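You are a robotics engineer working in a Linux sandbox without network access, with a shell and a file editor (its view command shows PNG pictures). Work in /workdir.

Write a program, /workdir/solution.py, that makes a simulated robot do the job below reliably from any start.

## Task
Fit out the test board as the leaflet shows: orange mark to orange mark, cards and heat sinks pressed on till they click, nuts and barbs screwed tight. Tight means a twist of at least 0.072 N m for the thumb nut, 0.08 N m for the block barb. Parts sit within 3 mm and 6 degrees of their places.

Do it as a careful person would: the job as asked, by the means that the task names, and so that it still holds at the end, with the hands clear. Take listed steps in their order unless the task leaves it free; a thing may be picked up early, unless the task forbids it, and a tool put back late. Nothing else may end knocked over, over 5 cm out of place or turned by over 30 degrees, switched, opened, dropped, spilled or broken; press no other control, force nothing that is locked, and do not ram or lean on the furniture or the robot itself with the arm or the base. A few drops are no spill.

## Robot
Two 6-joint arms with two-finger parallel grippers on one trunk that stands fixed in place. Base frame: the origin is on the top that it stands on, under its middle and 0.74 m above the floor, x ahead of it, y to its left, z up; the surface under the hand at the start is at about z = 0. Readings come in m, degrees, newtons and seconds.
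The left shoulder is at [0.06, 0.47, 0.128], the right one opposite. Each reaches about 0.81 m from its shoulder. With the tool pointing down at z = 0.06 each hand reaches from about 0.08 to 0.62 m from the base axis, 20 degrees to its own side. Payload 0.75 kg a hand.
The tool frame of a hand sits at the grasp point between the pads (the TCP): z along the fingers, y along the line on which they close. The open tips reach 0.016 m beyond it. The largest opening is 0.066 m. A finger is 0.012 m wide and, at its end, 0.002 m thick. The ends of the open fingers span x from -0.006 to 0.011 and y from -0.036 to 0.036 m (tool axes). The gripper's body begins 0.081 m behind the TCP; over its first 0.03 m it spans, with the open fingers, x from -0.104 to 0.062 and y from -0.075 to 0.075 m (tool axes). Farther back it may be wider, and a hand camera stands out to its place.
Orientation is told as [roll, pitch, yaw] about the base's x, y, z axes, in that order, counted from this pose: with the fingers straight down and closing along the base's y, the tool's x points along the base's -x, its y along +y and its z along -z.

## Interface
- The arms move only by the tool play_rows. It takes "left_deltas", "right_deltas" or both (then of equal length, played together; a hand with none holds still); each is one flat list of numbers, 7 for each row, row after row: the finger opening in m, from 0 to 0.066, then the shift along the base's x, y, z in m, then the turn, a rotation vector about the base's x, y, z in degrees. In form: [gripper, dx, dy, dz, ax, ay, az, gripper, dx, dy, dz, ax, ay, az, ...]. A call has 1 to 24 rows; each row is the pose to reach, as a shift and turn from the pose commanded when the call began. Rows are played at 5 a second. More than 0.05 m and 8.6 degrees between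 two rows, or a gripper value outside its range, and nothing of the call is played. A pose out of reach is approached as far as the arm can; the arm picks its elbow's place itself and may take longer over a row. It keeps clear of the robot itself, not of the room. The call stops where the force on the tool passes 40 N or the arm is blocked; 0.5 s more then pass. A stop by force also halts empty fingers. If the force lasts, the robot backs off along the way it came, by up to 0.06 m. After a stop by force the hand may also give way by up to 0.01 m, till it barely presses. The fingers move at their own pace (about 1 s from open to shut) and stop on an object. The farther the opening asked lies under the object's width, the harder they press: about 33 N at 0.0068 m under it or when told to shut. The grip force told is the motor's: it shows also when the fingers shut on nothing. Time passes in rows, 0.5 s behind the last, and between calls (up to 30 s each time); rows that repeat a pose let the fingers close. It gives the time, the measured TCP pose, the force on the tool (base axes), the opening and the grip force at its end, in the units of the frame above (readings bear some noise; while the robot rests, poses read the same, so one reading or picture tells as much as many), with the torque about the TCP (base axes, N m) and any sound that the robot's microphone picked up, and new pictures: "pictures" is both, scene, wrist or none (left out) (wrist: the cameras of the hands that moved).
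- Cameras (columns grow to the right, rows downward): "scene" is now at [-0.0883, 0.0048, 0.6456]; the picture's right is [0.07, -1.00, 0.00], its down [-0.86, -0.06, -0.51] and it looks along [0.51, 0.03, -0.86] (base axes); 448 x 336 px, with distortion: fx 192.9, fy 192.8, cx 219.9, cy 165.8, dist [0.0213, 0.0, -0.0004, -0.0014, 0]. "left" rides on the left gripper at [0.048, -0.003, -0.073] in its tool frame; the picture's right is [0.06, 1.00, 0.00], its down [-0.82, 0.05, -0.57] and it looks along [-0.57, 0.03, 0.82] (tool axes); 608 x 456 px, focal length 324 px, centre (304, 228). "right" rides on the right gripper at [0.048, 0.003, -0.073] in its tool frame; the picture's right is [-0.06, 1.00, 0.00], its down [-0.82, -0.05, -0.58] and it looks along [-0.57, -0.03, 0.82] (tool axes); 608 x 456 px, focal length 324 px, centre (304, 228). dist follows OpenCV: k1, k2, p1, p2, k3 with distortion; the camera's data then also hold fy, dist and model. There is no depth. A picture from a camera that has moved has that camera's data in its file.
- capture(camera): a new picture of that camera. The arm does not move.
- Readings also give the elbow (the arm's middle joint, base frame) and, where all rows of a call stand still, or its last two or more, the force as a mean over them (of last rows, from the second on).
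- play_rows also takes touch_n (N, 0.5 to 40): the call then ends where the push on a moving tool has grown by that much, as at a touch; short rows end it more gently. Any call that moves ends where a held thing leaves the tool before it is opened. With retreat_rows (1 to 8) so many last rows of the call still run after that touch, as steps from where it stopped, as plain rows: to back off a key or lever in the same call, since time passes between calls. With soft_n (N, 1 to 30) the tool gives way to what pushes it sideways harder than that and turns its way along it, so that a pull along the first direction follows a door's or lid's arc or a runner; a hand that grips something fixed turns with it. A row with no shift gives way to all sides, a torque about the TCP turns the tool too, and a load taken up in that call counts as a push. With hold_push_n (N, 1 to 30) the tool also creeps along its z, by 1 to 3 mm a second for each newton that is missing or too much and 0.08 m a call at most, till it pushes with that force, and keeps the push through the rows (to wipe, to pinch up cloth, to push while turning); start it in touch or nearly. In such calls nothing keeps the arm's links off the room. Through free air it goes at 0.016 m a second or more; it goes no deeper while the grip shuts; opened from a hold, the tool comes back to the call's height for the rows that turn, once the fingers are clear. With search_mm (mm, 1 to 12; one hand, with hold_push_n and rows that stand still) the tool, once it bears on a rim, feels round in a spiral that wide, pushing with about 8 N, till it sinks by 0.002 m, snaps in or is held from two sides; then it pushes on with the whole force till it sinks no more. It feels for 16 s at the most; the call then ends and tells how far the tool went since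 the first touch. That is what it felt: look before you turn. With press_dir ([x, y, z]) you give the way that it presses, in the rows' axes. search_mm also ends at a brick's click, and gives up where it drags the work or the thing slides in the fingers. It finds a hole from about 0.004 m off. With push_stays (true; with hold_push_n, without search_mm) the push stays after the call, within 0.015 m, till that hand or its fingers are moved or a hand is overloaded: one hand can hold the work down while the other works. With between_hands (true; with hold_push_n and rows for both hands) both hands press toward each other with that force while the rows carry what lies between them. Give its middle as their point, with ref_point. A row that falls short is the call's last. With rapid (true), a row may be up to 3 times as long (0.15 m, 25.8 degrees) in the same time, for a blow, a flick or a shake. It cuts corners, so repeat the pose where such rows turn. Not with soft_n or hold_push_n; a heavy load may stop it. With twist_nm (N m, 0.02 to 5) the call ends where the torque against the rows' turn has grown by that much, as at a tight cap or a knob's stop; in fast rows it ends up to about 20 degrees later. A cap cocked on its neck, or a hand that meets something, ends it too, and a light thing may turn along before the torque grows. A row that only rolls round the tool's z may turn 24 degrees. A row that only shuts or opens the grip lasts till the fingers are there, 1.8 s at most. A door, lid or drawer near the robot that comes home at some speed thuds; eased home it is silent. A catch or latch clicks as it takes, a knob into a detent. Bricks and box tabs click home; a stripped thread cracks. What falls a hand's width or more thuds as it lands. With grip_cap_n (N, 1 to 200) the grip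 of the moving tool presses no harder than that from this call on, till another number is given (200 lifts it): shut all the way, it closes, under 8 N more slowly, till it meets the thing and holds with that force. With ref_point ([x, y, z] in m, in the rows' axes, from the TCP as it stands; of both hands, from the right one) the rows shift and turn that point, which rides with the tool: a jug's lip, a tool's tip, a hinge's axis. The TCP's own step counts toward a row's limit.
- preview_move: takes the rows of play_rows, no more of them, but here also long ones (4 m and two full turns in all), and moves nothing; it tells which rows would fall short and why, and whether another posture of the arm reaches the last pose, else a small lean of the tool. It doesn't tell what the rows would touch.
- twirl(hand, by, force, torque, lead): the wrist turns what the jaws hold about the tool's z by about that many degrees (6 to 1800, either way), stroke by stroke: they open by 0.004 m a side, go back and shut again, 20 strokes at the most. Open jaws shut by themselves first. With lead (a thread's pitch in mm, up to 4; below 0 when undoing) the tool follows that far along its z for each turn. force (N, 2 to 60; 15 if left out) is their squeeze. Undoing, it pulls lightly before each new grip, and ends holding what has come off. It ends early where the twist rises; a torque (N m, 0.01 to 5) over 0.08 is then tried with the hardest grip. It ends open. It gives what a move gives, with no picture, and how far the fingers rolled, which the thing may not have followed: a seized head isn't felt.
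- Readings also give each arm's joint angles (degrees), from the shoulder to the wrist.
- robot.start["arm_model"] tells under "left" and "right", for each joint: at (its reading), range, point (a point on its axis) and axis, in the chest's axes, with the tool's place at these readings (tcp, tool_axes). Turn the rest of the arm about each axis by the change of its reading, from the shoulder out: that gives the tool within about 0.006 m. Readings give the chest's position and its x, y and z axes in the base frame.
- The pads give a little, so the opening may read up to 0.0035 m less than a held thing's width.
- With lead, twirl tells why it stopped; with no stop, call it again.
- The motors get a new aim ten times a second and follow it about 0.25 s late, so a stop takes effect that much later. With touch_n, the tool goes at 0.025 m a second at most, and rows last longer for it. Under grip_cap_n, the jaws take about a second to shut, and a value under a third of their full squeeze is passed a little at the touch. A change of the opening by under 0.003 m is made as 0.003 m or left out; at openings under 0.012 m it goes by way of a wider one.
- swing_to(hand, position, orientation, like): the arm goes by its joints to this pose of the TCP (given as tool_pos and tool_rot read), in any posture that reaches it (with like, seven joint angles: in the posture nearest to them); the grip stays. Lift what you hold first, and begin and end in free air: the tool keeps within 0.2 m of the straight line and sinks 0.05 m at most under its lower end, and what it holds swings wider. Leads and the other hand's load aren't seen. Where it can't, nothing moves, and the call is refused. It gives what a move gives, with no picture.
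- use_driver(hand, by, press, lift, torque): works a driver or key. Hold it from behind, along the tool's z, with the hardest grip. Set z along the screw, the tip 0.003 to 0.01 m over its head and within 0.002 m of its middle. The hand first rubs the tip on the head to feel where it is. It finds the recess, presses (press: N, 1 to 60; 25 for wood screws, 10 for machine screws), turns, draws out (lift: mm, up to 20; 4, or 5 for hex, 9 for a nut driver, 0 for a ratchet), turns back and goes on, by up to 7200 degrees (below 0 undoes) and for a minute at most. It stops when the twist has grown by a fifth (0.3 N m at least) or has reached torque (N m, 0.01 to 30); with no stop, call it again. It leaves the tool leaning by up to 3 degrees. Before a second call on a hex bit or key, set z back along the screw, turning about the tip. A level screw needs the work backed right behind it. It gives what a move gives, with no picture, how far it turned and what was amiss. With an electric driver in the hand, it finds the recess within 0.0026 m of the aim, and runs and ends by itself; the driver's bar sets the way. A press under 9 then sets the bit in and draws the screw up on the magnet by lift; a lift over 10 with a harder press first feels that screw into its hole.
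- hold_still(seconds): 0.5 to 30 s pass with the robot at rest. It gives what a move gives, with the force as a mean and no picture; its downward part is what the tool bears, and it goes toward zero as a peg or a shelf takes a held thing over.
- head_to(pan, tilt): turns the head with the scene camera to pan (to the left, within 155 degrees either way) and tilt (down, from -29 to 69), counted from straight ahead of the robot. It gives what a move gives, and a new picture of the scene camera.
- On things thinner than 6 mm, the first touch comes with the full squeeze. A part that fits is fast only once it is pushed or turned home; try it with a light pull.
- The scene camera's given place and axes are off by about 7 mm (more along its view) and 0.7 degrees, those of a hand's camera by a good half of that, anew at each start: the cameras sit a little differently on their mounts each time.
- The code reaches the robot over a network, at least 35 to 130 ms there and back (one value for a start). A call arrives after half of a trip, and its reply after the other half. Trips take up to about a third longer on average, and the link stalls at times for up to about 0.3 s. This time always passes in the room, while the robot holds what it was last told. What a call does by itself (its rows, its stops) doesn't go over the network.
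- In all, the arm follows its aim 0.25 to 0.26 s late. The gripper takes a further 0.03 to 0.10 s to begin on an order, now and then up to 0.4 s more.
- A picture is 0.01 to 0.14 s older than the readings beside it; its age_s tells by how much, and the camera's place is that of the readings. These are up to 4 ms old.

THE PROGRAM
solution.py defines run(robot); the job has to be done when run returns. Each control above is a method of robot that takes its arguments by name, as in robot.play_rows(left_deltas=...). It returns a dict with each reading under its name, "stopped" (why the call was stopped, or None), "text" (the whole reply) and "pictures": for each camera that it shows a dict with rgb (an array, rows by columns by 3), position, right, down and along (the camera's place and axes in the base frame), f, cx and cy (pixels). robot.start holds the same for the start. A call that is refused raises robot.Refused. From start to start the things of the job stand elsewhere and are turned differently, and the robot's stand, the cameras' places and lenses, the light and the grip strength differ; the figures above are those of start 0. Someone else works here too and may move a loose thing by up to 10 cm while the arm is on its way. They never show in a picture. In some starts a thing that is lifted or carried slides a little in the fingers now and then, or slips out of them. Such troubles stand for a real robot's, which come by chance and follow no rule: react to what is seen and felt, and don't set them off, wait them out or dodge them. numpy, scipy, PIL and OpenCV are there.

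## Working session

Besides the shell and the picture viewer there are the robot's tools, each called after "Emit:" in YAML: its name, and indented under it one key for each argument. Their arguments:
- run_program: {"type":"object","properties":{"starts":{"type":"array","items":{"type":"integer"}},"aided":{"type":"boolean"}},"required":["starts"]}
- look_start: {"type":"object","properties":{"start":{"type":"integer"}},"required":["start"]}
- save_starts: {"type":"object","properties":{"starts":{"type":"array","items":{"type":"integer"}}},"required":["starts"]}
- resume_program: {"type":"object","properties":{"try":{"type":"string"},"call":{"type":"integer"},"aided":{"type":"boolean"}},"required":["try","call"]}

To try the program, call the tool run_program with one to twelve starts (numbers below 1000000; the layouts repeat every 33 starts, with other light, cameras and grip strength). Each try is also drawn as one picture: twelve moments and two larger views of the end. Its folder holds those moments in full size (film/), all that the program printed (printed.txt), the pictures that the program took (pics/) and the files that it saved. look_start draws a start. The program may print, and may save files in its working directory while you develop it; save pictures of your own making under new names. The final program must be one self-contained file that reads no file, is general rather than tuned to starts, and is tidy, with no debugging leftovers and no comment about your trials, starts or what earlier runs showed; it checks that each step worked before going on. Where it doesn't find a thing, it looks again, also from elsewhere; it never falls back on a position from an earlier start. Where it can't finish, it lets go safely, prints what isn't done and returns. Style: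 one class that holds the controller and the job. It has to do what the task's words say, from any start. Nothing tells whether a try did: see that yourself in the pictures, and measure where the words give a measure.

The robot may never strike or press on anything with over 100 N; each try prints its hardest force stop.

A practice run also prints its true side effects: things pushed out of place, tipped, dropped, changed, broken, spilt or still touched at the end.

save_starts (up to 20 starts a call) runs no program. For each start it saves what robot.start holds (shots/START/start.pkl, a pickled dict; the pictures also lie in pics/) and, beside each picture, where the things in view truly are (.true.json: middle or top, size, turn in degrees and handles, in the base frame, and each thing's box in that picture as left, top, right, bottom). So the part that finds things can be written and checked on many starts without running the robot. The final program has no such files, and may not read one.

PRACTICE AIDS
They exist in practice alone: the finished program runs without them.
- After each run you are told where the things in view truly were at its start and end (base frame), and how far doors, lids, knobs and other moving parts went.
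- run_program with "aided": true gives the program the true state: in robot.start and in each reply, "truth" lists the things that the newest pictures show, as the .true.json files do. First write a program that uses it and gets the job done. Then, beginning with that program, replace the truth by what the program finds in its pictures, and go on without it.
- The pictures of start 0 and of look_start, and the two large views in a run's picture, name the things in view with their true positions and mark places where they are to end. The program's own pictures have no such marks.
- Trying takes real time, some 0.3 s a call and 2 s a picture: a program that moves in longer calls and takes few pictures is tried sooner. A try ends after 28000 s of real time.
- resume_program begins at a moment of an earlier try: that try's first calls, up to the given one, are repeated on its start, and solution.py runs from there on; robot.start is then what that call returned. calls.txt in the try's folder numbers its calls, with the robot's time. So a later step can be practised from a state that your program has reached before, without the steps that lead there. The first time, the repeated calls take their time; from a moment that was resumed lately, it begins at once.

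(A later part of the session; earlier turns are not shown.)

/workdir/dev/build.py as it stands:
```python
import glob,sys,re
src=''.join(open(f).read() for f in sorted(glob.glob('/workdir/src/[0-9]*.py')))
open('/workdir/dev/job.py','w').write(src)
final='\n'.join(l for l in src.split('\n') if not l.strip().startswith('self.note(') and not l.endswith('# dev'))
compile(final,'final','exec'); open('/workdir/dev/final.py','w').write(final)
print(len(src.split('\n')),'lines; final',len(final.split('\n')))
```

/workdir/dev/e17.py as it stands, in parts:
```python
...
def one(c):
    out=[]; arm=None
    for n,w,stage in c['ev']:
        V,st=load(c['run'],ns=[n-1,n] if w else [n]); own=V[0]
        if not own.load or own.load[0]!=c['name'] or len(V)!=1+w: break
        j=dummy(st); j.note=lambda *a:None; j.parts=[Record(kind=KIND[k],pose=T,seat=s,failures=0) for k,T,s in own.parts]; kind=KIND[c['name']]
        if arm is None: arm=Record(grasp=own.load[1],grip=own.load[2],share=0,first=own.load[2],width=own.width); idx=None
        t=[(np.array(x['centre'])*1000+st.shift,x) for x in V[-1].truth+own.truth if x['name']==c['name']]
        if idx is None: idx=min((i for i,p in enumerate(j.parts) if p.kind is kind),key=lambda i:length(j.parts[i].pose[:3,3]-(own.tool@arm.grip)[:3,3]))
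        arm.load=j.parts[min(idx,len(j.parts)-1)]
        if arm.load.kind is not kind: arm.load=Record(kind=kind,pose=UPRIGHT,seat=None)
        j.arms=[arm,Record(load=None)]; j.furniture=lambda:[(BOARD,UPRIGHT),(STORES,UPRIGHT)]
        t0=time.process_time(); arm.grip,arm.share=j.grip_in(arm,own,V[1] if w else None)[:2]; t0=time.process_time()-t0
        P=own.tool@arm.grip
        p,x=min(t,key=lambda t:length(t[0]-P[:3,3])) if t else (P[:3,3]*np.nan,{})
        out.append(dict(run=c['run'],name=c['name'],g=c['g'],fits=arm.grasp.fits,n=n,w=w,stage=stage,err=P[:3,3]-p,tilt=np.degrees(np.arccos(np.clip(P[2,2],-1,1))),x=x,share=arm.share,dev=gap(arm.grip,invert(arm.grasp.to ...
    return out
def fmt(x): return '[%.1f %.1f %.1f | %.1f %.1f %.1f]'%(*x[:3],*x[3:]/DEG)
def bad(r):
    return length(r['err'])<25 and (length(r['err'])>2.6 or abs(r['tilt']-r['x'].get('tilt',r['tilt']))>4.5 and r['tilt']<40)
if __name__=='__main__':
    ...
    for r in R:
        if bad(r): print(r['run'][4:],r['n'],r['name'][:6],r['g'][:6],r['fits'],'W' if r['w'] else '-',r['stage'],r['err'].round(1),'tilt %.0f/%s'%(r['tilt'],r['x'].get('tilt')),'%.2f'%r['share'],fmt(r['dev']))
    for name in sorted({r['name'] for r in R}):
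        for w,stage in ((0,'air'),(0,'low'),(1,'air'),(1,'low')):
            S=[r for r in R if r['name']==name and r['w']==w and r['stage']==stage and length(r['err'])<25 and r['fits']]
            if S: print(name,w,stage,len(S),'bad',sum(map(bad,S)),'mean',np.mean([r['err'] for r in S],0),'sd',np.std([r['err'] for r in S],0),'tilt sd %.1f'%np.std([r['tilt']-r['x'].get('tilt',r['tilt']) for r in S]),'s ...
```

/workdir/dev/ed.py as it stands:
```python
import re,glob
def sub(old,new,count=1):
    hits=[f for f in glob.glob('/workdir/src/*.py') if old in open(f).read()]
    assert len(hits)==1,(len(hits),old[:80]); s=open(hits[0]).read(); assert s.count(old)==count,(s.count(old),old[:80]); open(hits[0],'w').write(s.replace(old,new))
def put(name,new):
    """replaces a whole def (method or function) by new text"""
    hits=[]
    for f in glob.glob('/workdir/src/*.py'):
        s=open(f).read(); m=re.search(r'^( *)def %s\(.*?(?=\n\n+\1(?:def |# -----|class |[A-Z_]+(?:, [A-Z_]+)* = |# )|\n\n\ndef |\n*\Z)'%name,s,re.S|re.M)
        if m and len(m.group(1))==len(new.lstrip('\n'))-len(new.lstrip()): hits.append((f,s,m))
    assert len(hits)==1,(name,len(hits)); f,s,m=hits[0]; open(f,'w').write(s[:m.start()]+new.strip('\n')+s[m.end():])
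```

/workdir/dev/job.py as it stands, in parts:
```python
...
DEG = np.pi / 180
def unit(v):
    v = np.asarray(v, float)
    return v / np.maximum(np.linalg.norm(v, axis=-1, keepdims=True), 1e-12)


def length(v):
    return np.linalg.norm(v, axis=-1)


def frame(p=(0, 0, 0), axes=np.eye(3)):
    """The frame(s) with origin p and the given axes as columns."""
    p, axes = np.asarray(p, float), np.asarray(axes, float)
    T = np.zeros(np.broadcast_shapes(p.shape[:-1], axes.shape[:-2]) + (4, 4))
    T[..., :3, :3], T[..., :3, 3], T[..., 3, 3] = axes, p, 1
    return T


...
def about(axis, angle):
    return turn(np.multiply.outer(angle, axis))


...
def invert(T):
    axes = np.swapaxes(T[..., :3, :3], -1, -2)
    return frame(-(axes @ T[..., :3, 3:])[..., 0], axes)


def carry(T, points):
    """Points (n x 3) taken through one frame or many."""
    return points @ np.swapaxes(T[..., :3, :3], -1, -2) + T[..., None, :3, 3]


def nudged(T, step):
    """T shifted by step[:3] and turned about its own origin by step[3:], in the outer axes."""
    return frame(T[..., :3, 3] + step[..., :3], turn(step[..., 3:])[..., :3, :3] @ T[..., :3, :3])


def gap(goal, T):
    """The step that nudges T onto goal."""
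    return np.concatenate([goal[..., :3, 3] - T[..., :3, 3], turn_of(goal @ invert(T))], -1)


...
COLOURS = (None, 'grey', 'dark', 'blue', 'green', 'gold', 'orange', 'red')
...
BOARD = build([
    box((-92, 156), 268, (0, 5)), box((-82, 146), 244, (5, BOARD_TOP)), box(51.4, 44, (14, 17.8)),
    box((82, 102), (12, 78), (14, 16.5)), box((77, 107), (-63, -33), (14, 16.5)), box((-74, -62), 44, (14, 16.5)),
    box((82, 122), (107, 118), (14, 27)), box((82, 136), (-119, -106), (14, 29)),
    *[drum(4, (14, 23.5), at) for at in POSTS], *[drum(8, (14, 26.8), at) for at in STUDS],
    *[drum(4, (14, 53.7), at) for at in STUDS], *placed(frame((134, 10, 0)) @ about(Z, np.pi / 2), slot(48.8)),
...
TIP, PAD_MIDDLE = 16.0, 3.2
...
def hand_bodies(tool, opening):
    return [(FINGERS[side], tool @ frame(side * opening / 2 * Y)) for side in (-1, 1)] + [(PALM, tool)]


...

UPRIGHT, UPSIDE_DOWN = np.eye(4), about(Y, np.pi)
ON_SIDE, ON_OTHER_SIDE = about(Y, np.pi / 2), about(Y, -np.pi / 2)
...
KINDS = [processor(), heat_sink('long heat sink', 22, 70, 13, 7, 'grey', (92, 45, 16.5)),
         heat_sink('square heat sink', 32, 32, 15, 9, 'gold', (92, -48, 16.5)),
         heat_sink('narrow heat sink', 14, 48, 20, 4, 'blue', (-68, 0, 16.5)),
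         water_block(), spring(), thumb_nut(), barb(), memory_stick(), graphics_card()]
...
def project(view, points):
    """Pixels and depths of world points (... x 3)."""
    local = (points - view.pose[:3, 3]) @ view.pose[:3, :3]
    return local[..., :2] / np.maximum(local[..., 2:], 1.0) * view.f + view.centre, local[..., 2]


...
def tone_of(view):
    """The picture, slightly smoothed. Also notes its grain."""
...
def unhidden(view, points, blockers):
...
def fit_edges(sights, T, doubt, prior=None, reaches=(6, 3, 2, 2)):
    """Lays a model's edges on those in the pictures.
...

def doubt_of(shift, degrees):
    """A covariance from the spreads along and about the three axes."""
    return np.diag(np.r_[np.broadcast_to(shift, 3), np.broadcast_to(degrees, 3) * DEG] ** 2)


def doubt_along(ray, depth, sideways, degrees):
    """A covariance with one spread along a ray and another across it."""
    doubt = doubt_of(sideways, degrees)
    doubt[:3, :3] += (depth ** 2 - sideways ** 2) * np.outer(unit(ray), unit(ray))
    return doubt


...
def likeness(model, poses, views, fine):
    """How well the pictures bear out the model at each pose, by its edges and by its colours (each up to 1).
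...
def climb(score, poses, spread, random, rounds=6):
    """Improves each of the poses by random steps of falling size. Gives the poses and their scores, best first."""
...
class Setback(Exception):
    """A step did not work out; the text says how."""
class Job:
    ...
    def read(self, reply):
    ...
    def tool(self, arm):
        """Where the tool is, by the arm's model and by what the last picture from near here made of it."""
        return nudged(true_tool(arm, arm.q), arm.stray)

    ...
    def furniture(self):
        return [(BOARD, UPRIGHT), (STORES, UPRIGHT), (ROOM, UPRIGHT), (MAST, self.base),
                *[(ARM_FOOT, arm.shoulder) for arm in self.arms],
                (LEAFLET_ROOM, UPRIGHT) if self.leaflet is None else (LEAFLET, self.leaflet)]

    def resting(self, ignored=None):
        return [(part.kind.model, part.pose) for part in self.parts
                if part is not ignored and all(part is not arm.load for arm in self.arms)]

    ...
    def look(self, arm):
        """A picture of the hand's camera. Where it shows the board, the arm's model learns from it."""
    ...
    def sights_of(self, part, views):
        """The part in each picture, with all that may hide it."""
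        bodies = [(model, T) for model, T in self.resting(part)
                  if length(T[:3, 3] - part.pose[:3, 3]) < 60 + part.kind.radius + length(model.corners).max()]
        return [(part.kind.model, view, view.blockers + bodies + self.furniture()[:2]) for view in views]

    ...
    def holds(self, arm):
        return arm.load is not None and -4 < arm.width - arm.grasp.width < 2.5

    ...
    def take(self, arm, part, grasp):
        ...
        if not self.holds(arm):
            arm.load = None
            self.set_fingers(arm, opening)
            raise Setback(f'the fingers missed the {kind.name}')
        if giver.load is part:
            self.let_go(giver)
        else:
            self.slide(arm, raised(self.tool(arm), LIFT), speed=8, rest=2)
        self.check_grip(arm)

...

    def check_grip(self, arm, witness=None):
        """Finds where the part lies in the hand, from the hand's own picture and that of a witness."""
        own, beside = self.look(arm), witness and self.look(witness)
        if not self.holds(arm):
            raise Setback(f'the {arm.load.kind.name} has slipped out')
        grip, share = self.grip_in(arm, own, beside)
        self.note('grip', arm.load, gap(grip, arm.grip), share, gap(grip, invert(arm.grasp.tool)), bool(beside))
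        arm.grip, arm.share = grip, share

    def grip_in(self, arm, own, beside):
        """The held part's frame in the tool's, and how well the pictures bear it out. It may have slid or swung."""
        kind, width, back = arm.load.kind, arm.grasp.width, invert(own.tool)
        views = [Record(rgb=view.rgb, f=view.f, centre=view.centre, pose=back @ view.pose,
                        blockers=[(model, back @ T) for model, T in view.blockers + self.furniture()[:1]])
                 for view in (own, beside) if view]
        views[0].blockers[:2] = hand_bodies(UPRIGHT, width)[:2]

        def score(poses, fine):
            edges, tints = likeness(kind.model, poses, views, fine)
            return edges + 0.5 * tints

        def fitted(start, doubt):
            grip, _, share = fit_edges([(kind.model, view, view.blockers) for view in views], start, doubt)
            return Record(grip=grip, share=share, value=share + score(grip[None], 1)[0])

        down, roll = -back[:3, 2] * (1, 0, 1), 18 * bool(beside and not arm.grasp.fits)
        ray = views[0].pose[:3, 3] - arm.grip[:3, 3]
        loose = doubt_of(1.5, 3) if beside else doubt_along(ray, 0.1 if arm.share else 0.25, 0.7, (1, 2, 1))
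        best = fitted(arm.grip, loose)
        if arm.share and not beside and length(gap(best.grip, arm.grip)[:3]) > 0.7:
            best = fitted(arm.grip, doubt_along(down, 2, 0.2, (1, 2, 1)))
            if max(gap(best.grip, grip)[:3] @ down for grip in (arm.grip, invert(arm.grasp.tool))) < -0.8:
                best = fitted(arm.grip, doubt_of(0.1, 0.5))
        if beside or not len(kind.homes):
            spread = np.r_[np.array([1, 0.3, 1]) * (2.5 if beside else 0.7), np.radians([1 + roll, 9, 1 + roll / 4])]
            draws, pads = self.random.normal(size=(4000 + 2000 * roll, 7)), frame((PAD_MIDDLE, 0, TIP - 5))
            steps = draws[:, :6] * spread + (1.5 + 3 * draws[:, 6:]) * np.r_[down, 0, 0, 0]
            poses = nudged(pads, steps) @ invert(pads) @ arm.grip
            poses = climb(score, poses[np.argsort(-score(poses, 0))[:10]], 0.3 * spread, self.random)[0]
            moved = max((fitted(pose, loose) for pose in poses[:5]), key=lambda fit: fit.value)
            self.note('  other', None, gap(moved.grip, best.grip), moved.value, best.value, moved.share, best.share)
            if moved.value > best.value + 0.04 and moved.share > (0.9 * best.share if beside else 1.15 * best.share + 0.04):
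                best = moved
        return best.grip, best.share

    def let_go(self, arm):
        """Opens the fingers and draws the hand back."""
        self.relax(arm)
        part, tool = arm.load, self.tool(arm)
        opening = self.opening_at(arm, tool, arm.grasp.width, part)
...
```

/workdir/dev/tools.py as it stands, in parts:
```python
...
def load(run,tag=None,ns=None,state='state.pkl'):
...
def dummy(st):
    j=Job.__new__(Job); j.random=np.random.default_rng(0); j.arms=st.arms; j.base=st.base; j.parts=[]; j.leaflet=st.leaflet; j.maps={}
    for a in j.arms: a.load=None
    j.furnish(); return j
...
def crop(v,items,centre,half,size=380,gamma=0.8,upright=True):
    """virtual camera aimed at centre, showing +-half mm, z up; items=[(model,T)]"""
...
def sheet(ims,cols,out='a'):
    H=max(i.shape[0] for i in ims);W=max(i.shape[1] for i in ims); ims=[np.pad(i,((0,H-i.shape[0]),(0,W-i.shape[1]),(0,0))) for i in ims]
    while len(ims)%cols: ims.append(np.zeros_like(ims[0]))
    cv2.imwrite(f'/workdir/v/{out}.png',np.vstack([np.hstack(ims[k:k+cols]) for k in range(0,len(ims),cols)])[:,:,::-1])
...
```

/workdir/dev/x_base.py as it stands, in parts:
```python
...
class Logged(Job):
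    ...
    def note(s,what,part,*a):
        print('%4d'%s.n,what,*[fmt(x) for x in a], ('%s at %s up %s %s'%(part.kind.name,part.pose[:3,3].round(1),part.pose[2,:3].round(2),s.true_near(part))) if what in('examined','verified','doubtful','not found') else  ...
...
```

```bash
cd /workdir/dev; cat > /tmp/x.py <<'EOF'
from ed import *
sub('''def doubt_of(shift, degrees):''','''def mark_evidence(sights, T):
    """From -2 to 2: how much more orange the pictures are at a model's orange mark than at its other end."""
    evidence = 0
    for sign, pose in ((1, T), (-1, T @ HALF_TURN)):
        tints = []
        for model, view, blockers in sights:
            spots = model.skin[model.skin[:, 6] == COLOURS.index('orange')]
            points = carry(pose, spots[:, :3])
            points = points[(unit(view.pose[:3, 3] - points) * (spots[:, 3:6] @ pose[:3, :3].T)).sum(1) > 0.25]
            columns, rows = project(view, points[unhidden(view, points, [(model, pose), *blockers])])[0].round().astype(int).T
            red, green, _ = tone_of(view)[rows, columns].T + 6.0
            tints += list(np.clip((np.log(red / green) - 0.36) / 0.1, -1, 1))
        evidence += sign * sum(tints) / (len(tints) + 4)
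    return evidence


def doubt_of(shift, degrees):''')
sub("UPRIGHT, UPSIDE_DOWN = np.eye(4), about(Y, np.pi)","UPRIGHT, UPSIDE_DOWN, HALF_TURN = np.eye(4), about(Y, np.pi), about(Z, np.pi)")
EOF
PYTHONPATH=. python3 /tmp/x.py; python3 build.py; cat > /tmp/t5.py <<'EOF'
from tools import *
import re
print([(k.name,(k.model.skin[:,6]==6).sum(),len(k.model.skin)) for k in KINDS if k.folds==1])
for name in ('memory stick','processor'):
  k=KIND[name]
  for d in sorted(glob.glob('/workdir/runs/03[01]_*'))[:-1]:
    run=os.path.basename(d); out=[]
    for line in open(d+'/out.txt'):
        m=re.match(r'\s*(\d+) examined.*?%s at \[(.*?)\]'%name,line)
        if m:
            n=int(m.group(1)); p=np.array(m.group(2).split(),float)
            V,st=load(run,ns=range(n-6,n+9)); after=[v for v in V if v.n>n]; V=[v for v in V if v.n<=n][-2:]
            if not after: continue
            j=dummy(st); j.parts=[Record(kind=KIND[kk],pose=TT,seat=s,failures=0) for kk,TT,s in after[0].parts]; part=min(j.parts,key=lambda q:length(q.pose[:3,3]-p))
            out.append('| %d E%.1f'%(n,mark_evidence(j.sights_of(part,V),part.pose)))
        m=re.match(r'\s*(\d+) grip .* (True|False)',line)
        if m:
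            n,w=int(m.group(1)),m.group(2)=='True'; f=pickle.load(open(d+'/w/%03d.pkl'%(n-w),'rb'))
            if not f['load'] or f['load'][0]!=name: continue
            V,st=load(run,ns=[n-1,n] if w else [n])
            out.append('%s%.1f'%('w'*w,mark_evidence([(k.model,v,v.blockers) for v in V],V[0].tool@V[0].load[2])))
    print(run[4:],*out)
EOF
./py /tmp/t5.py
```

```text
2589 lines; final 2566
[('processor', np.int64(37), 1865), ('memory stick', np.int64(147), 1275), ('graphics card', np.int64(0), 2997)]
start75 | 1333 E1.7 0.4 w1.9 w1.9 w1.9 | 1402 E1.4 0.4 w1.9 w1.9 w1.3 | 1448 E1.7 0.4 w1.8 1.9 w1.9 0.8 w1.7 0.8 w1.7 w1.7 w1.8 | 1554 E1.6 0.3 w1.9 1.9 w1.9 0.8 w1.5 0.7 w1.7 w1.8 w1.2
start76 | 1255 E1.6 0.9 w1.8 w1.8 w1.3 | 1302 E1.7 0.6 w1.9 w1.8 w1.7 | 1345 E1.6 0.9 w1.9 w1.9 w1.9 | 1386 E1.9 0.8 w1.8 w1.8 w1.8
start69 | 1367 E1.7 0.2 w1.9 w1.9 w1.2 | 1412 E1.6 0.0 w1.6 w1.8 w1.6 | 1460 E1.6 -0.2 w1.7 w1.8 w1.8 | 1534 E1.8 0.2 w1.5 w1.8 w1.8
start83 | 1105 E1.5 0.8 w1.8 w1.9 w1.2 | 1149 E1.6 0.8 w1.7 w1.5 w1.6 | 1196 E1.8 0.5 w1.8 w1.8 w1.8 | 1243 E1.6 0.8 w1.7 w1.8 w1.8
start84 | 1253 E1.6 0.7 w1.8 w1.9 w1.3 | 1299 E1.5 0.7 w1.9 w1.9 w1.8 w1.9 w1.9 w1.9 w1.8 w1.9 w1.7 w1.6 w1.9 w1.8 w1.9 w1.9 w1.8 | 1404 E1.5 0.7 w1.8 w1.9 w1.9 | 1446 E1.8 0.7 w1.5 w1.8 w1.9
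start86 | 1347 E1.8 0.8 w1.7 w1.7 w1.7 | 1388 E1.4 0.8 w1.8 w1.8 w1.6 | 1429 E1.8 0.5 w1.7 w1.8 w1.8 w1.8 w1.7 w1.8 w1.8 w1.7 w1.7 | 1495 E1.8 0.6 w1.7 w1.8 w1.8
start87 | 1180 E1.6 0.7 w1.8 w1.8 w1.6 | 1225 E1.6 0.8 w1.6 w1.8 w1.6 | 1271 E1.7 0.8 w1.8 w1.8 w1.9 w1.9 w1.8 w1.9 w1.9 w1.8 w1.8 | 1347 E-1.6 -0.8 w-1.7 -1.9 w-1.8 -0.8 w-1.7 w-1.9 w-1.9 | 1435 E1.0 0.8 w0.8 w1.9 w1.6
start88 | 1217 E1.2 0.8 w1.8 w1.7 w1.3 | 1265 E1.4 0.8 w1.7 w1.8 w1.6 | 1311 E1.5 0.8 w1.9 w1.9 w1.9 | 1358 E1.5 0.8 w1.7 w1.7 w1.8
start90 | 1277 E1.8 1.3 w1.8 w1.8 w1.5 | 1321 E1.8 1.1 w1.7 w1.9 w1.7 | 1367 E1.6 1.1 w1.7 w1.9 w1.9 | 1410 E1.8 1.2 w1.8 w1.8 w1.8
start92 | 1351 E1.9 0.0 w1.8 w1.8 w1.2 | 1402 E1.5 0.0 w1.5 w1.6 w1.7 w1.6 w1.6 w1.6 | 1471 E1.6 0.0 w1.8 w1.9 w1.7 w1.8 w1.6 w1.7 | 1536 E1.6 | 1554 E1.7 0.2 w1.4 w1.6 w1.6
start93 | 1457 E1.6 0.8 w1.7 w1.8 w1.9 | 1504 E1.5 0.8 w1.8 w1.8 w1.8 | 1552 E1.5 0.7 w1.7 | 1617 E-1.7 -0.3 w-0.7 w-0.9 w-0.8 -0.6 w-1.5 w-1.9 w-1.9 | 1868 E1.7 0.5 w1.8 0.8 w1.7 w1.8 w1.5 | 2209 E0.0
start94 | 1167 E1.8 0.8 w1.7 w1.8 w1.9 | 1226 E1.7 0.8 w1.9 w1.9 w1.5 | 1273 E1.9 0.8 w1.8 1.2 w1.8 w1.9 w1.4 | 1385 E1.9 0.7 w1.7 1.8 w1.5 w1.8 w1.8 0.8 w1.8 0.8 w1.8 0.9 w1.8 0.8 w1.7 w1.8 w1.5
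start96 | 1168 E1.8 1.3 w1.9 w1.9 w1.9 | 1214 E1.5 1.2 w1.9 w1.9 w1.3 | 1260 E1.8 0.7 w1.7 0.2 w1.7 w1.8 w1.4 | 1325 E1.9 0.8 w1.6 -0.2 w1.7 w1.7 w1.3 w1.5 w1.5 w1.2 w1.4 w1.4 w1.0 | 1581 E0.0 | 1607 E0.0
start75 | 110 E1.8 1.7 1.8 1.8
start76 | 118 E1.7 1.7 1.8 1.8
start69 | 131 E1.8 1.7 1.8 1.8
start83 | 108 E1.8 1.8 1.8 1.8
start84 | 109 E1.7 1.5 1.8 1.8
start86 | 166 E1.5 1.8 1.8 1.8 w1.6 w1.7
start87 | 104 E1.4 1.5 1.8 1.8
start88 | 129 E1.4 1.4 1.8 1.7
start90 | 96 E1.7 1.6 1.8 1.8
start92 | 132 E1.5 1.5 | 155 E1.6 1.7 1.8 1.8
start93 | 117 E1.7 | 135 E1.6 1.7 w1.7 w1.7
start94 | 114 E1.5 1.7 1.8 1.7
start96 | 115 E1.8 1.7 1.8 1.8
```

```bash
cd /workdir/dev; cat > /tmp/x.py <<'EOF'
from ed import *
put('sights_of','''
    def bodies_near(self, kind, pose, ignored=None):
        return [(model, T) for model, T in self.resting(ignored)
                if length(T[:3, 3] - pose[:3, 3]) < 60 + kind.radius + length(model.corners).max()]

    def sights_of(self, part, views):
        """The part in each picture, with all that may hide it."""
        bodies = self.bodies_near(part.kind, part.pose, part) + self.furniture()[:2]
        return [(part.kind.model, view, view.blockers + bodies) for view in views]
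''')
put('grip_in','''
    def grip_in(self, arm, own, beside):
        """The held part's frame in the tool's, how well the pictures bear it out, and whether it lies end for end.

        It may have slid or swung between the pads; from a grip that serves for fitting it hardly rolls out of their plane."""
        kind, back, pose, nominal = arm.load.kind, invert(own.tool), own.tool @ arm.grip, invert(arm.grasp.tool)
        views = [Record(rgb=view.rgb, f=view.f, centre=view.centre, pose=back @ view.pose,
                        blockers=[(model, back @ T) for model, T in view.blockers]) for view in (own, beside) if view]
        views[0].blockers[:2] = hand_bodies(UPRIGHT, arm.grasp.width)[:2]
        for view in views[1:]:
            view.blockers += [(model, back @ T) for model, T in self.bodies_near(kind, pose)
                              if (T[:3, 3] - pose[:3, 3]) @ (beside.pose[:3, 3] - pose[:3, 3]) > 0]
        sights = [(kind.model, view, view.blockers + [(BOARD, back)]) for view in views]
        flat = np.array([0, 1, 0, 1, 0, 1]) * (arm.grasp.fits and kind.folds > 0)

        def score(poses, fine):
            edges, tints = likeness(kind.model, poses, views, fine)
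            return edges + 0.5 * tints

        def fitted(start, doubt):
            grip, _, share = fit_edges(sights, start, doubt)
            askew = np.maximum(np.abs(gap(grip, nominal)) / np.r_[1.2, 1.2, 1.2, 2.5 * DEG, 2.5 * DEG, 1.5 * DEG] - 1, 0) @ flat
            return Record(grip=grip, share=share, askew=askew, value=share + score(grip[None], 1)[0] - 0.06 * askew)

        def in_plane(start):
            fit = fitted(start, loose)
            if fit.askew and beside:
                straight = nudged(start, -flat * gap(start, nominal))
                return max(fit, fitted(straight, doubt_of((1.5, 0.03, 1.5), (0.05, 3, 0.05))), key=lambda fit: fit.value)
            return fit

        down, roll = -back[:3, 2] * (1, 0, 1), 18 * bool(beside and not arm.grasp.fits)
        ray = views[0].pose[:3, 3] - arm.grip[:3, 3]
        loose = doubt_of(1.5, 3) if beside else doubt_along(ray, 0.1 if arm.share else 0.25, 0.7, (1, 2, 1))
        best = in_plane(arm.grip)
        if arm.share and not beside and length(gap(best.grip, arm.grip)[:3]) > 0.7:
            best = fitted(arm.grip, doubt_along(down, 2, 0.2, (1, 2, 1)))
            if max(gap(best.grip, grip)[:3] @ down for grip in (arm.grip, nominal)) < -0.8:
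                best = fitted(arm.grip, doubt_of(0.1, 0.5))
        if beside or not len(kind.homes):
            spread = np.r_[np.array([1, 0.3, 1]) * (2.5 if beside else 0.7), np.radians([1 + roll, 9, 1 + roll / 4])]
            draws, pads = self.random.normal(size=(6000 + 2000 * roll, 7)), frame((PAD_MIDDLE, 0, TIP - 5))
            draws[::2, :6] *= (2, 1, 1, 1, 0.25, 1)
            steps = draws[:, :6] * spread + (1.5 + 3 * draws[:, 6:]) * np.r_[down, 0, 0, 0]
            poses = nudged(pads, steps) @ invert(pads) @ nudged(arm.grip, -flat * gap(arm.grip, nominal))
            poses = climb(score, poses[np.argsort(-score(poses, 0))[:10]], 0.3 * spread, self.random)[0]
            slid = frame(np.outer((2, 4, 6), down)) @ arm.grip
            moved = max(map(in_plane, [*poses[:5], *slid]), key=lambda fit: fit.value)
            self.note('  other', None, gap(moved.grip, best.grip), moved.value, best.value, moved.share, best.share)
            if moved.value > best.value + 0.04 and moved.share > (0.9 * best.share if beside else 1.15 * best.share + 0.04):
                best = moved
        return best.grip, best.share, bool(beside) and kind.folds == 1 and mark_evidence(sights, best.grip) < -0.7
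''')
put('check_grip','''
    def check_grip(self, arm, witness=None):
        """Finds where the part lies in the hand, from the hand's own picture and that of a witness."""
        own, beside = self.look(arm), witness and self.look(witness)
        if not self.holds(arm):
            raise Setback(f'the {arm.load.kind.name} has slipped out')
        grip, share, flipped = self.grip_in(arm, own, beside)
        self.note('grip', arm.load, gap(grip, arm.grip), share, gap(grip, invert(arm.grasp.tool)), bool(beside))
        if flipped:
            arm.grip, arm.grasp = arm.grip @ HALF_TURN, Record(**{**vars(arm.grasp), 'tool': HALF_TURN @ arm.grasp.tool})
            raise Setback(f'the {arm.load.kind.name} lies the other way round in the hand')
        arm.grip, arm.share = grip, share
''')
EOF
PYTHONPATH=. python3 /tmp/x.py; python3 build.py
python3 - <<'EOF'
s=open('/workdir/dev/e17.py').read()
s=s.replace("        t0=time.process_time(); arm.grip,arm.share=","        g0,s0=arm.grip,arm.share\n        t0=time.process_time(); arm.grip,arm.share=")
s=s.replace("        P=own.tool@arm.grip\n","""        P=own.tool@arm.grip; lost=None
        if os.environ.get('P') and arm.grasp.fits and stage=='air' and (w or not len(kind.homes)):
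            rs=np.random.default_rng(n); dn=-invert(own.tool)[:3,2]*(1,0,1); step=np.r_[-dn*rs.uniform(2,6)+(rs.uniform(-6,6) if w else 0)*X,0,rs.normal()*2*DEG,0]
            a2=Record(**{**vars(arm),'grip':nudged(arm.grip,step),'share':s0}); j.arms[0]=a2
            lost=gap(j.grip_in(a2,own,V[1] if w else None)[0],arm.grip)
""").replace("grip=arm.grip))","grip=arm.grip,lost=lost))")
s=s.replace("and (length(r['err'])>2.6","and abs(r['err'][1])<15 and (length(r['err'])>2.6").replace("        if bad(r): print","        if bad(r) or r['fits'] and (abs(r['dev'][3])>4*DEG or r['share']<0.3): print")
s+='''    for name in sorted({r['name'] for r in R}):
        for w in (0,1):
            L=[r['lost'] for r in R if r['name']==name and r['w']==w and r.get('lost') is not None]
            if L: print(name,w,'lost',sum(length(l[:3])>1.5 or length(l[3:])>3*DEG for l in L),'of',len(L))
'''
open('/workdir/dev/e17.py','w').write(s)
EOF
time P=1 T=new ./py e17.py
```

```text
2611 lines; final 2588
start75 1600 memory 51 False - air [ 0.7  1.8 -2.2] tilt 18/19 0.51 [0.1 -0.3 -0.2 | 0.3 0.7 -0.3]
start86 324 narrow 41 False - air [-0.7  2.8  0.7] tilt 7/1 0.44 [1.2 1.0 -1.6 | -1.5 4.1 -1.0]
start87 1403 memory 7 True W air [ 2.5 -1.7  1.3] tilt 1/1 0.47 [3.4 1.0 0.3 | -2.0 0.1 -0.2]
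start87 1409 memory 7 True W low [ 2.4 -0.4  1. ] tilt 2/1 0.43 [2.7 0.3 0.9 | 0.1 -0.2 0.2]
start87 1444 memory 0 True - air [10.1 -0.9  1.3] tilt 1/2 0.50 [-0.2 0.4 -1.3 | 0.4 -0.5 -0.2]
start87 1489 graphi 6 True - air [nan nan nan] tilt 1/None 0.28 [1.0 0.2 -0.4 | 0.3 0.6 0.9]
start88 1485 graphi 0 True W air [nan nan nan] tilt 1/None 0.29 [1.3 0.4 1.3 | 0.5 -3.6 -0.6]
start92 1565 memory 3 True - air [ -6.6 114.6  33. ] tilt 3/2 0.25 [-1.1 -0.2 -0.8 | -0.2 -3.7 0.4]
start93 1634 memory IMPROV False W air [-1.2 -8.8 -4.4] tilt 101/122 0.14 [-0.5 2.9 4.8 | 61.6 -4.0 -6.1]
start93 1645 memory IMPROV False W air [ 5.5 -2.9 -4.2] tilt 95/92 0.35 [-4.5 -5.9 -0.6 | 97.5 2.3 -0.1]
start93 1658 memory 0 True - air [ 0.  -2.3  1.6] tilt 93/94 0.43 [0.6 0.2 -0.5 | 0.1 0.4 -0.1]
start94 1449 memory 51 False W air [ 2.1  2.8 -1.1] tilt 21/20 0.63 [4.5 2.2 0.2 | -1.4 2.1 -1.3]
graphics card 0 air 1 bad 0 mean [-1.38  0.18  1.12] sd [0. 0. 0.] tilt sd 0.0 share 0.72 cpu 0.05
graphics card 1 air 2 bad 0 mean [ 0.5  -0.36  0.2 ] sd [0.19 0.08 0.05] tilt sd 0.2 share 0.52 cpu 0.37
graphics card 1 low 1 bad 0 mean [-0.95 -0.2   0.46] sd [0. 0. 0.] tilt sd 0.0 share 0.54 cpu 0.41
long heat sink 0 air 39 bad 0 mean [0.01 0.02 0.27] sd [0.32 0.3  0.46] tilt sd 0.8 share 0.56 cpu 0.43
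long heat sink 0 low 13 bad 0 mean [ 0.11 -0.08  0.27] sd [0.22 0.12 0.35] tilt sd 0.6 share 0.56 cpu 0.43
memory stick 0 air 29 bad 2 mean [0.59 0.04 0.71] sd [1.95 0.58 0.74] tilt sd 0.8 share 0.45 cpu 0.06
memory stick 1 air 65 bad 1 mean [ 0.24 -0.17  0.51] sd [0.6  0.47 0.49] tilt sd 0.9 share 0.47 cpu 0.33
memory stick 1 low 40 bad 1 mean [0.42 0.02 1.71] sd [ 0.45 11.42  2.19] tilt sd 2.5 share 0.45 cpu 0.35
narrow heat sink 0 air 56 bad 0 mean [ 0.01 -0.07  0.31] sd [0.38 0.4  0.43] tilt sd 0.4 share 0.55 cpu 0.19
narrow heat sink 0 low 12 bad 0 mean [-0.13 -0.14  0.14] sd [0.11 0.27 0.28] tilt sd 0.4 share 0.56 cpu 0.18
narrow heat sink 1 air 3 bad 0 mean [-0.27  0.31  0.29] sd [0.05 0.41 0.42] tilt sd 0.3 share 0.53 cpu 0.32
narrow heat sink 1 low 1 bad 0 mean [ 0.04 -0.24  0.38] sd [0. 0. 0.] tilt sd 0.0 share 0.49 cpu 0.31
processor 0 air 38 bad 0 mean [-0.14 -0.09  0.12] sd [0.35 0.36 0.37] tilt sd 0.9 share 0.57 cpu 0.15
processor 1 air 3 bad 0 mean [-0.16 -0.19  0.11] sd [0.38 0.51 0.39] tilt sd 0.3 share 0.55 cpu 0.30
processor 1 low 1 bad 0 mean [-0.31 -0.   -0.07] sd [0. 0. 0.] tilt sd 0.0 share 0.57 cpu 0.29
square heat sink 0 air 39 bad 0 mean [ 0.04 -0.13  0.17] sd [0.3  0.28 0.39] tilt sd 0.5 share 0.54 cpu 0.60
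square heat sink 0 low 13 bad 0 mean [-0.04 -0.11  0.24] sd [0.21 0.24 0.28] tilt sd 0.5 share 0.54 cpu 0.59
water block 0 air 42 bad 0 mean [-0.14 -0.07  0.13] sd [0.34 0.53 0.35] tilt sd 0.4 share 0.43 cpu 0.19
water block 0 low 12 bad 0 mean [-0.18 -0.11 -0.02] sd [0.37 0.33 0.32] tilt sd 0.5 share 0.46 cpu 0.18
water block 1 air 6 bad 0 mean [ 0.02 -0.14  0.28] sd [0.39 0.3  0.36] tilt sd 0.2 share 0.42 cpu 0.38
water block 1 low 2 bad 0 mean [-0.42 -0.17  0.09] sd [0.06 0.02 0.13] tilt sd 0.5 share 0.41 cpu 0.38
graphics card 1 lost 3 of 30
long heat sink 0 lost 0 of 39
memory stick 1 lost 9 of 136
narrow heat sink 0 lost 8 of 56
narrow heat sink 1 lost 0 of 3
processor 0 lost 6 of 38
processor 1 lost 0 of 3
square heat sink 0 lost 0 of 39
water block 0 lost 0 of 42
water block 1 lost 0 of 6
real	3m7.838s
user	6m5.389s
sys	0m3.492s
```

```bash
cd /workdir/dev; cat > /tmp/t4.py <<'EOF'
from tools import *
from e17 import fmt
R=pickle.load(open('/tmp/e17new.pk','rb'))
for r in R:
    l=r.get('lost')
    if l is not None and (length(l[:3])>1.5 or length(l[3:])>3*DEG): print(r['run'][4:],r['n'],r['name'][:6],r['g'],r['w'],'%.2f'%r['share'],fmt(r['dev']),'lost',fmt(l))
EOF
./py /tmp/t4.py
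```

```text
start76 283 narrow 1 False 0.57 [-0.1 -0.0 -0.3 | -0.3 0.8 0.1] lost [-0.2 0.0 0.2 | -0.0 4.5 -0.1]
start69 144 proces 0 False 0.53 [1.1 -0.1 -0.2 | -0.6 -0.0 0.7] lost [0.8 -0.6 -4.4 | 3.3 -3.4 0.7]
start69 333 narrow 1 False 0.62 [-0.3 0.0 0.0 | 0.3 0.2 0.2] lost [0.5 -0.4 -2.8 | 0.1 -0.7 0.4]
start69 337 narrow 1 False 0.55 [-0.4 -0.0 0.1 | 0.2 -0.0 0.1] lost [0.3 -0.3 -1.7 | 0.3 -0.4 0.3]
start83 124 proces 0 False 0.53 [0.1 0.1 -0.2 | 0.7 -0.7 -0.1] lost [0.5 -0.3 -3.4 | 0.3 -3.9 0.1]
start83 249 narrow 0 False 0.56 [-0.8 0.1 -0.9 | -0.1 -0.0 -0.3] lost [-0.3 0.0 -1.9 | 0.1 2.8 0.0]
start83 1122 memory 0 True 0.41 [-0.4 -0.1 0.0 | 1.1 -0.6 0.0] lost [0.3 0.8 -2.6 | -3.1 3.0 -0.2]
start84 288 narrow 0 False 0.54 [-0.3 0.1 -1.0 | 0.0 0.4 -0.1] lost [0.4 -0.2 -2.5 | 0.4 -1.1 0.3]
start84 292 narrow 0 False 0.55 [-0.7 0.0 -0.5 | -0.0 -0.0 -0.1] lost [0.5 -0.1 -0.8 | 0.4 -5.4 0.4]
start84 1358 memory 0 True 0.40 [9.7 -0.0 -0.1 | 0.5 -6.8 0.2] lost [-9.7 -0.1 -1.3 | 0.4 0.3 -0.1]
start84 1417 memory 0 True 0.45 [-0.2 -0.4 -0.6 | 0.2 -0.2 -0.4] lost [-1.4 -0.4 -0.5 | 1.2 0.2 -0.1]
start86 1401 memory 0 True 0.41 [0.2 -0.4 -0.2 | 0.5 -0.1 -0.4] lost [0.2 1.1 0.8 | -3.4 0.6 -0.1]
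start86 1579 graphi 8 True 0.56 [1.6 1.0 -0.6 | -1.6 -0.3 -0.9] lost [0.4 -1.6 0.8 | 2.6 1.9 1.4]
start87 114 proces 11 False 0.67 [0.5 0.2 0.4 | -1.0 1.2 -0.7] lost [0.7 -0.3 -1.4 | -2.1 1.8 -0.8]
start87 1361 memory 7 True 0.52 [-0.2 0.3 0.8 | -0.8 0.7 0.1] lost [2.2 -0.2 0.6 | 1.2 -0.0 -0.1]
start88 1440 graphi 8 True 0.47 [1.9 0.9 0.4 | -1.1 0.2 -0.7] lost [1.3 -0.6 -0.4 | 1.0 0.8 0.6]
start88 1499 graphi 0 True 0.38 [1.6 -0.5 -3.3 | 0.1 -0.6 -0.3] lost [0.2 1.1 1.0 | -2.0 0.8 0.0]
start90 108 proces 0 False 0.51 [-1.5 -0.3 0.1 | -0.5 -0.2 0.0] lost [0.5 -0.2 -3.5 | 2.0 -4.5 0.5]
start90 1380 memory 0 True 0.49 [1.4 -0.3 -1.5 | 0.2 -0.4 -0.2] lost [-1.1 -0.6 -0.9 | 2.1 0.6 -0.0]
start92 343 narrow 1 False 0.53 [0.7 0.1 0.0 | -0.0 0.9 0.2] lost [0.1 -0.3 -1.7 | 0.5 -1.0 0.3]
start92 1488 memory 0 True 0.49 [-1.3 0.3 -0.2 | -1.9 0.4 -0.8] lost [0.0 -0.7 -1.3 | 3.1 -0.4 0.6]
start93 379 narrow 2 False 0.39 [-0.1 -0.0 -0.3 | 0.0 0.3 -0.2] lost [-2.0 0.1 -0.7 | 0.1 -1.7 -0.5]
start94 129 proces 0 False 0.62 [0.3 0.0 0.1 | 0.9 0.3 0.1] lost [0.4 -0.0 -2.1 | -3.8 -1.6 -0.8]
start94 1180 memory 0 True 0.47 [-0.9 -0.2 -0.8 | 1.7 -0.4 0.2] lost [-1.7 -0.1 -0.1 | 0.2 -0.0 0.1]
start96 129 proces 0 False 0.54 [-0.2 0.0 -0.4 | 0.0 -0.3 0.1] lost [0.5 0.3 -3.2 | -4.8 -4.0 -1.1]
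start96 1361 memory 6 True 0.50 [0.9 -0.2 -1.3 | -0.0 0.5 0.2] lost [-0.7 -0.8 1.2 | 1.7 1.5 1.2]
```

```bash
cd /workdir/dev; awk '$1>=1315 && $1<=1386' ../runs/031_start84/out.txt | grep -v " press" | cut -c1-150; cat > /tmp/t4.py <<'EOF'
from tools import *
from e17 import fmt
R=pickle.load(open('/tmp/e17new.pk','rb')); ims=[]
for r in R:
    if r['run']=='031_start84' and 1315<r['n']<1386:
        print(r['n'],'%.2f'%r['share'],fmt(r['dev']),r['err'],r['x'].get('tilt'))
        if r['n'] in (1323,1340,1358):
            V,st=load(r['run'],ns=[r['n']-1,r['n']]); P=V[0].tool@r['grip']; ims+=[crop(v,[(KIND[r['name']].model,P)],P[:3,3],85,400) for v in V]
sheet(ims[1::2]+ims[::2],3)
EOF
./py /tmp/t4.py
```

```text
1315   other [-0.1 0.7 1.4 | -3.9 0.3 -0.5] 0.81 0.76 0.45 0.47  
1315 grip [-0.0 0.8 1.3 | -2.7 0.3 -0.1] 0.45 [0.6 0.7 0.6 | -3.4 0.3 -0.3] True  
1319 aimed [1.1 -2.0 16.9 | 1.8 0.6 -0.1]  
1320 dipped [-0.4 -0.5 7.8 | 2.8 1.5 -0.1] [-1.8  1.4 -0.2]  
1321 lowered [0.6 -0.1 4.9 | 2.6 1.3 0.1] [0.1 0.7 8.9]  
1323   other [-0.0 2.3 0.1 | -7.5 0.2 -0.1] 0.67 0.61 0.43 0.41  
1323 grip [-0.3 3.0 -0.8 | -8.4 -0.9 0.3] 0.43 [0.2 3.8 -0.2 | -11.7 -0.7 -0.0] True  
1323 lodged 5.67  
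1326   other [0.1 -0.3 -0.1 | -0.4 0.2 -0.5] 0.71 0.70 0.38 0.38  
1326 grip [-0.0 -0.6 -0.1 | 1.9 -0.0 0.2] 0.38 [0.2 3.1 -0.3 | -9.8 -0.7 0.1] True  
1329   other [-0.0 0.0 0.0 | -0.0 -0.0 0.0] 0.92 0.92 0.44 0.44  
1329 grip [0.2 -1.3 -0.1 | 4.5 0.1 -0.1] 0.44 [0.4 1.8 -0.4 | -5.3 -0.6 0.0] True  
1333 aimed [-0.2 0.3 15.6 | -2.6 -0.7 0.1]  
1334 dipped [-0.3 0.6 12.3 | -2.3 -0.5 0.1] [-3.6  4.8 11.3]  
1335   spiral [-0.4 0.2 12.3 | -2.2 -0.3 0.1] [-1.8  3.2 11.6]  
1336   spiral [-0.3 0.1 12.2 | -2.1 -0.6 0.2] [-2.3  2.3 14.6]  
1337   spiral [-0.3 0.5 12.0 | -2.5 -0.1 0.2] [-1.4  2.   8.9]  
1338   spiral [0.6 -0.6 12.2 | -2.4 -0.7 0.0] [-2.1  1.2 13.6]  
1340   other [0.4 0.9 0.1 | -2.8 1.3 0.0] 0.62 0.57 0.36 0.40  
1340 grip [0.8 0.1 -0.9 | -0.7 1.9 0.1] 0.36 [1.2 1.9 -1.3 | -6.1 1.3 0.3] True  
1340 lodged 13.23  
1343   other [0.1 0.7 1.0 | -3.5 0.6 -0.6] 0.91 0.77 0.46 0.44  
1343 grip [-0.5 -0.6 1.2 | 0.7 -0.8 -0.5] 0.46 [0.7 1.3 -0.0 | -5.3 0.5 -0.3] True  
1346   other [0.1 0.6 0.8 | -3.0 0.7 -0.7] 0.88 0.78 0.44 0.45  
1346 grip [0.0 -0.6 -0.2 | 2.1 0.1 -0.1] 0.44 [0.8 0.7 -0.2 | -3.2 0.6 -0.4] True  
1350 aimed [0.9 -0.6 16.1 | -1.6 -0.1 -0.1]  
1351 dipped [-0.2 0.0 10.0 | -0.9 0.5 -0.2] [-3.2  2.3  4.1]  
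1352   spiral [-1.0 -0.2 7.0 | -0.4 0.6 -0.8] [-1.4  2.2  5.4]  
1353 lowered [-1.3 0.1 5.4 | -0.6 0.7 -1.3] [-2.4  2.6 16.1]  
1355   other [0.3 -3.4 -8.2 | 8.1 3.9 -0.5] 0.49 0.43 0.30 0.40  
1355 grip [-0.9 4.0 0.6 | -11.1 -1.5 0.2] 0.40 [-0.2 4.7 0.4 | -14.3 -1.0 -0.2] True  
1355 lodged 4.51  
1358   other [0.8 -2.7 -0.6 | 6.4 -2.8 0.5] 0.84 0.72 0.43 0.36  
1358 grip [0.3 -4.0 -0.7 | 11.0 -4.9 0.4] 0.43 [0.1 0.7 -0.3 | -3.3 -5.9 -0.5] True  
1361   other [0.1 0.5 0.9 | -3.3 0.7 -0.9] 0.75 0.73 0.44 0.44  
1361 grip [-0.1 -0.8 -1.1 | 3.8 -0.8 1.0] 0.44 [0.0 -0.0 -1.4 | 0.5 -6.6 0.2] True  
1365 aimed [-0.1 0.4 15.4 | -2.7 -1.1 -0.0]  
1366 dipped [0.3 1.8 8.9 | -2.0 -0.6 0.2] [0.  1.5 4.4]  
1367 lowered [0.3 0.1 5.3 | -2.2 -0.8 0.1] [ 0.   2.8 11.6]  
1369   other [0.2 -0.6 -0.2 | 0.4 0.4 -0.5] 0.62 0.63 0.39 0.41  
1369 grip [-0.3 3.1 0.2 | -9.9 -0.8 -1.3] 0.41 [-0.3 3.1 -1.2 | -9.4 -7.4 -0.4] True  
1369 lodged 5.48  
1372   other [0.3 -2.7 0.8 | 7.0 1.1 0.2] 0.83 0.67 0.44 0.38  
1372 grip [0.4 -2.5 0.7 | 6.4 1.4 0.2] 0.44 [0.1 0.5 -0.5 | -3.0 -5.9 -0.6] True  
1375   other [-0.0 0.0 0.0 | -0.0 -0.0 -0.0] 0.78 0.78 0.48 0.47  
1375 grip [0.0 -0.6 -1.1 | 3.4 -0.3 1.0] 0.47 [0.1 -0.0 -1.6 | 0.5 -6.3 0.3] True  
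1379 aimed [0.2 -0.1 16.1 | -1.9 -0.5 0.1]  
1380 dipped [2.1 1.8 9.5 | -1.4 -0.1 0.3] [1.  1.  2.6]  
1381 lowered [0.3 0.8 5.4 | -1.8 -0.2 0.3] [-0.1  1.  11.5]  
1383   other [0.2 -1.5 1.1 | 4.8 1.0 0.5] 0.68 0.61 0.45 0.42  
1383 grip [-0.1 1.7 1.4 | -5.2 0.3 -0.6] 0.45 [0.0 1.7 -0.2 | -4.8 -5.9 -0.1] True  
1383 lodged 3.96  
1323 0.42 [0.4 0.1 -0.4 | 0.1 -0.6 0.0] [ 0.77 23.24  5.92] 0
1326 0.47 [0.5 0.0 -0.6 | 0.4 -0.3 0.1] [ 0.55 23.85 21.39] 0
1329 0.48 [0.6 0.1 -0.6 | -0.1 -0.3 0.1] [-0.32 21.37 21.16] 0
1340 0.43 [0.5 -0.5 -0.9 | 1.8 -0.4 0.2] [ 0.33 21.49 13.12] 0
1343 0.41 [0.7 0.0 -1.1 | 0.1 -0.1 0.3] [ 0.12 22.2  21.25] 0
1346 0.45 [0.6 0.1 -1.1 | -0.1 -0.1 0.3] [ 0.68 23.77 21.36] 0
1355 0.40 [9.7 0.1 -0.3 | 0.1 -6.4 0.2] [-10.18  23.81   5.55] 0
1358 0.40 [9.7 -0.0 -0.1 | 0.5 -6.8 0.2] [-10.75  23.56  21.59] 0
1361 0.44 [0.0 -0.0 -1.4 | 0.6 -6.6 0.2] [ 0.07 23.72 21.13] 0
1369 0.43 [-0.2 0.1 -1.1 | 0.1 -7.3 0.1] [ 0.17 24.28  4.91] 0
1372 0.45 [-0.0 0.1 -1.4 | 0.2 -6.7 0.2] [-0.36 24.48 20.45] 0
1375 0.45 [0.1 -0.2 -1.6 | 0.8 -6.3 0.3] [ 0.12 22.57 20.91] 0
1383 0.40 [9.6 0.1 -0.1 | 0.2 -6.9 0.0] [-9.54 24.84  4.95] 0
```

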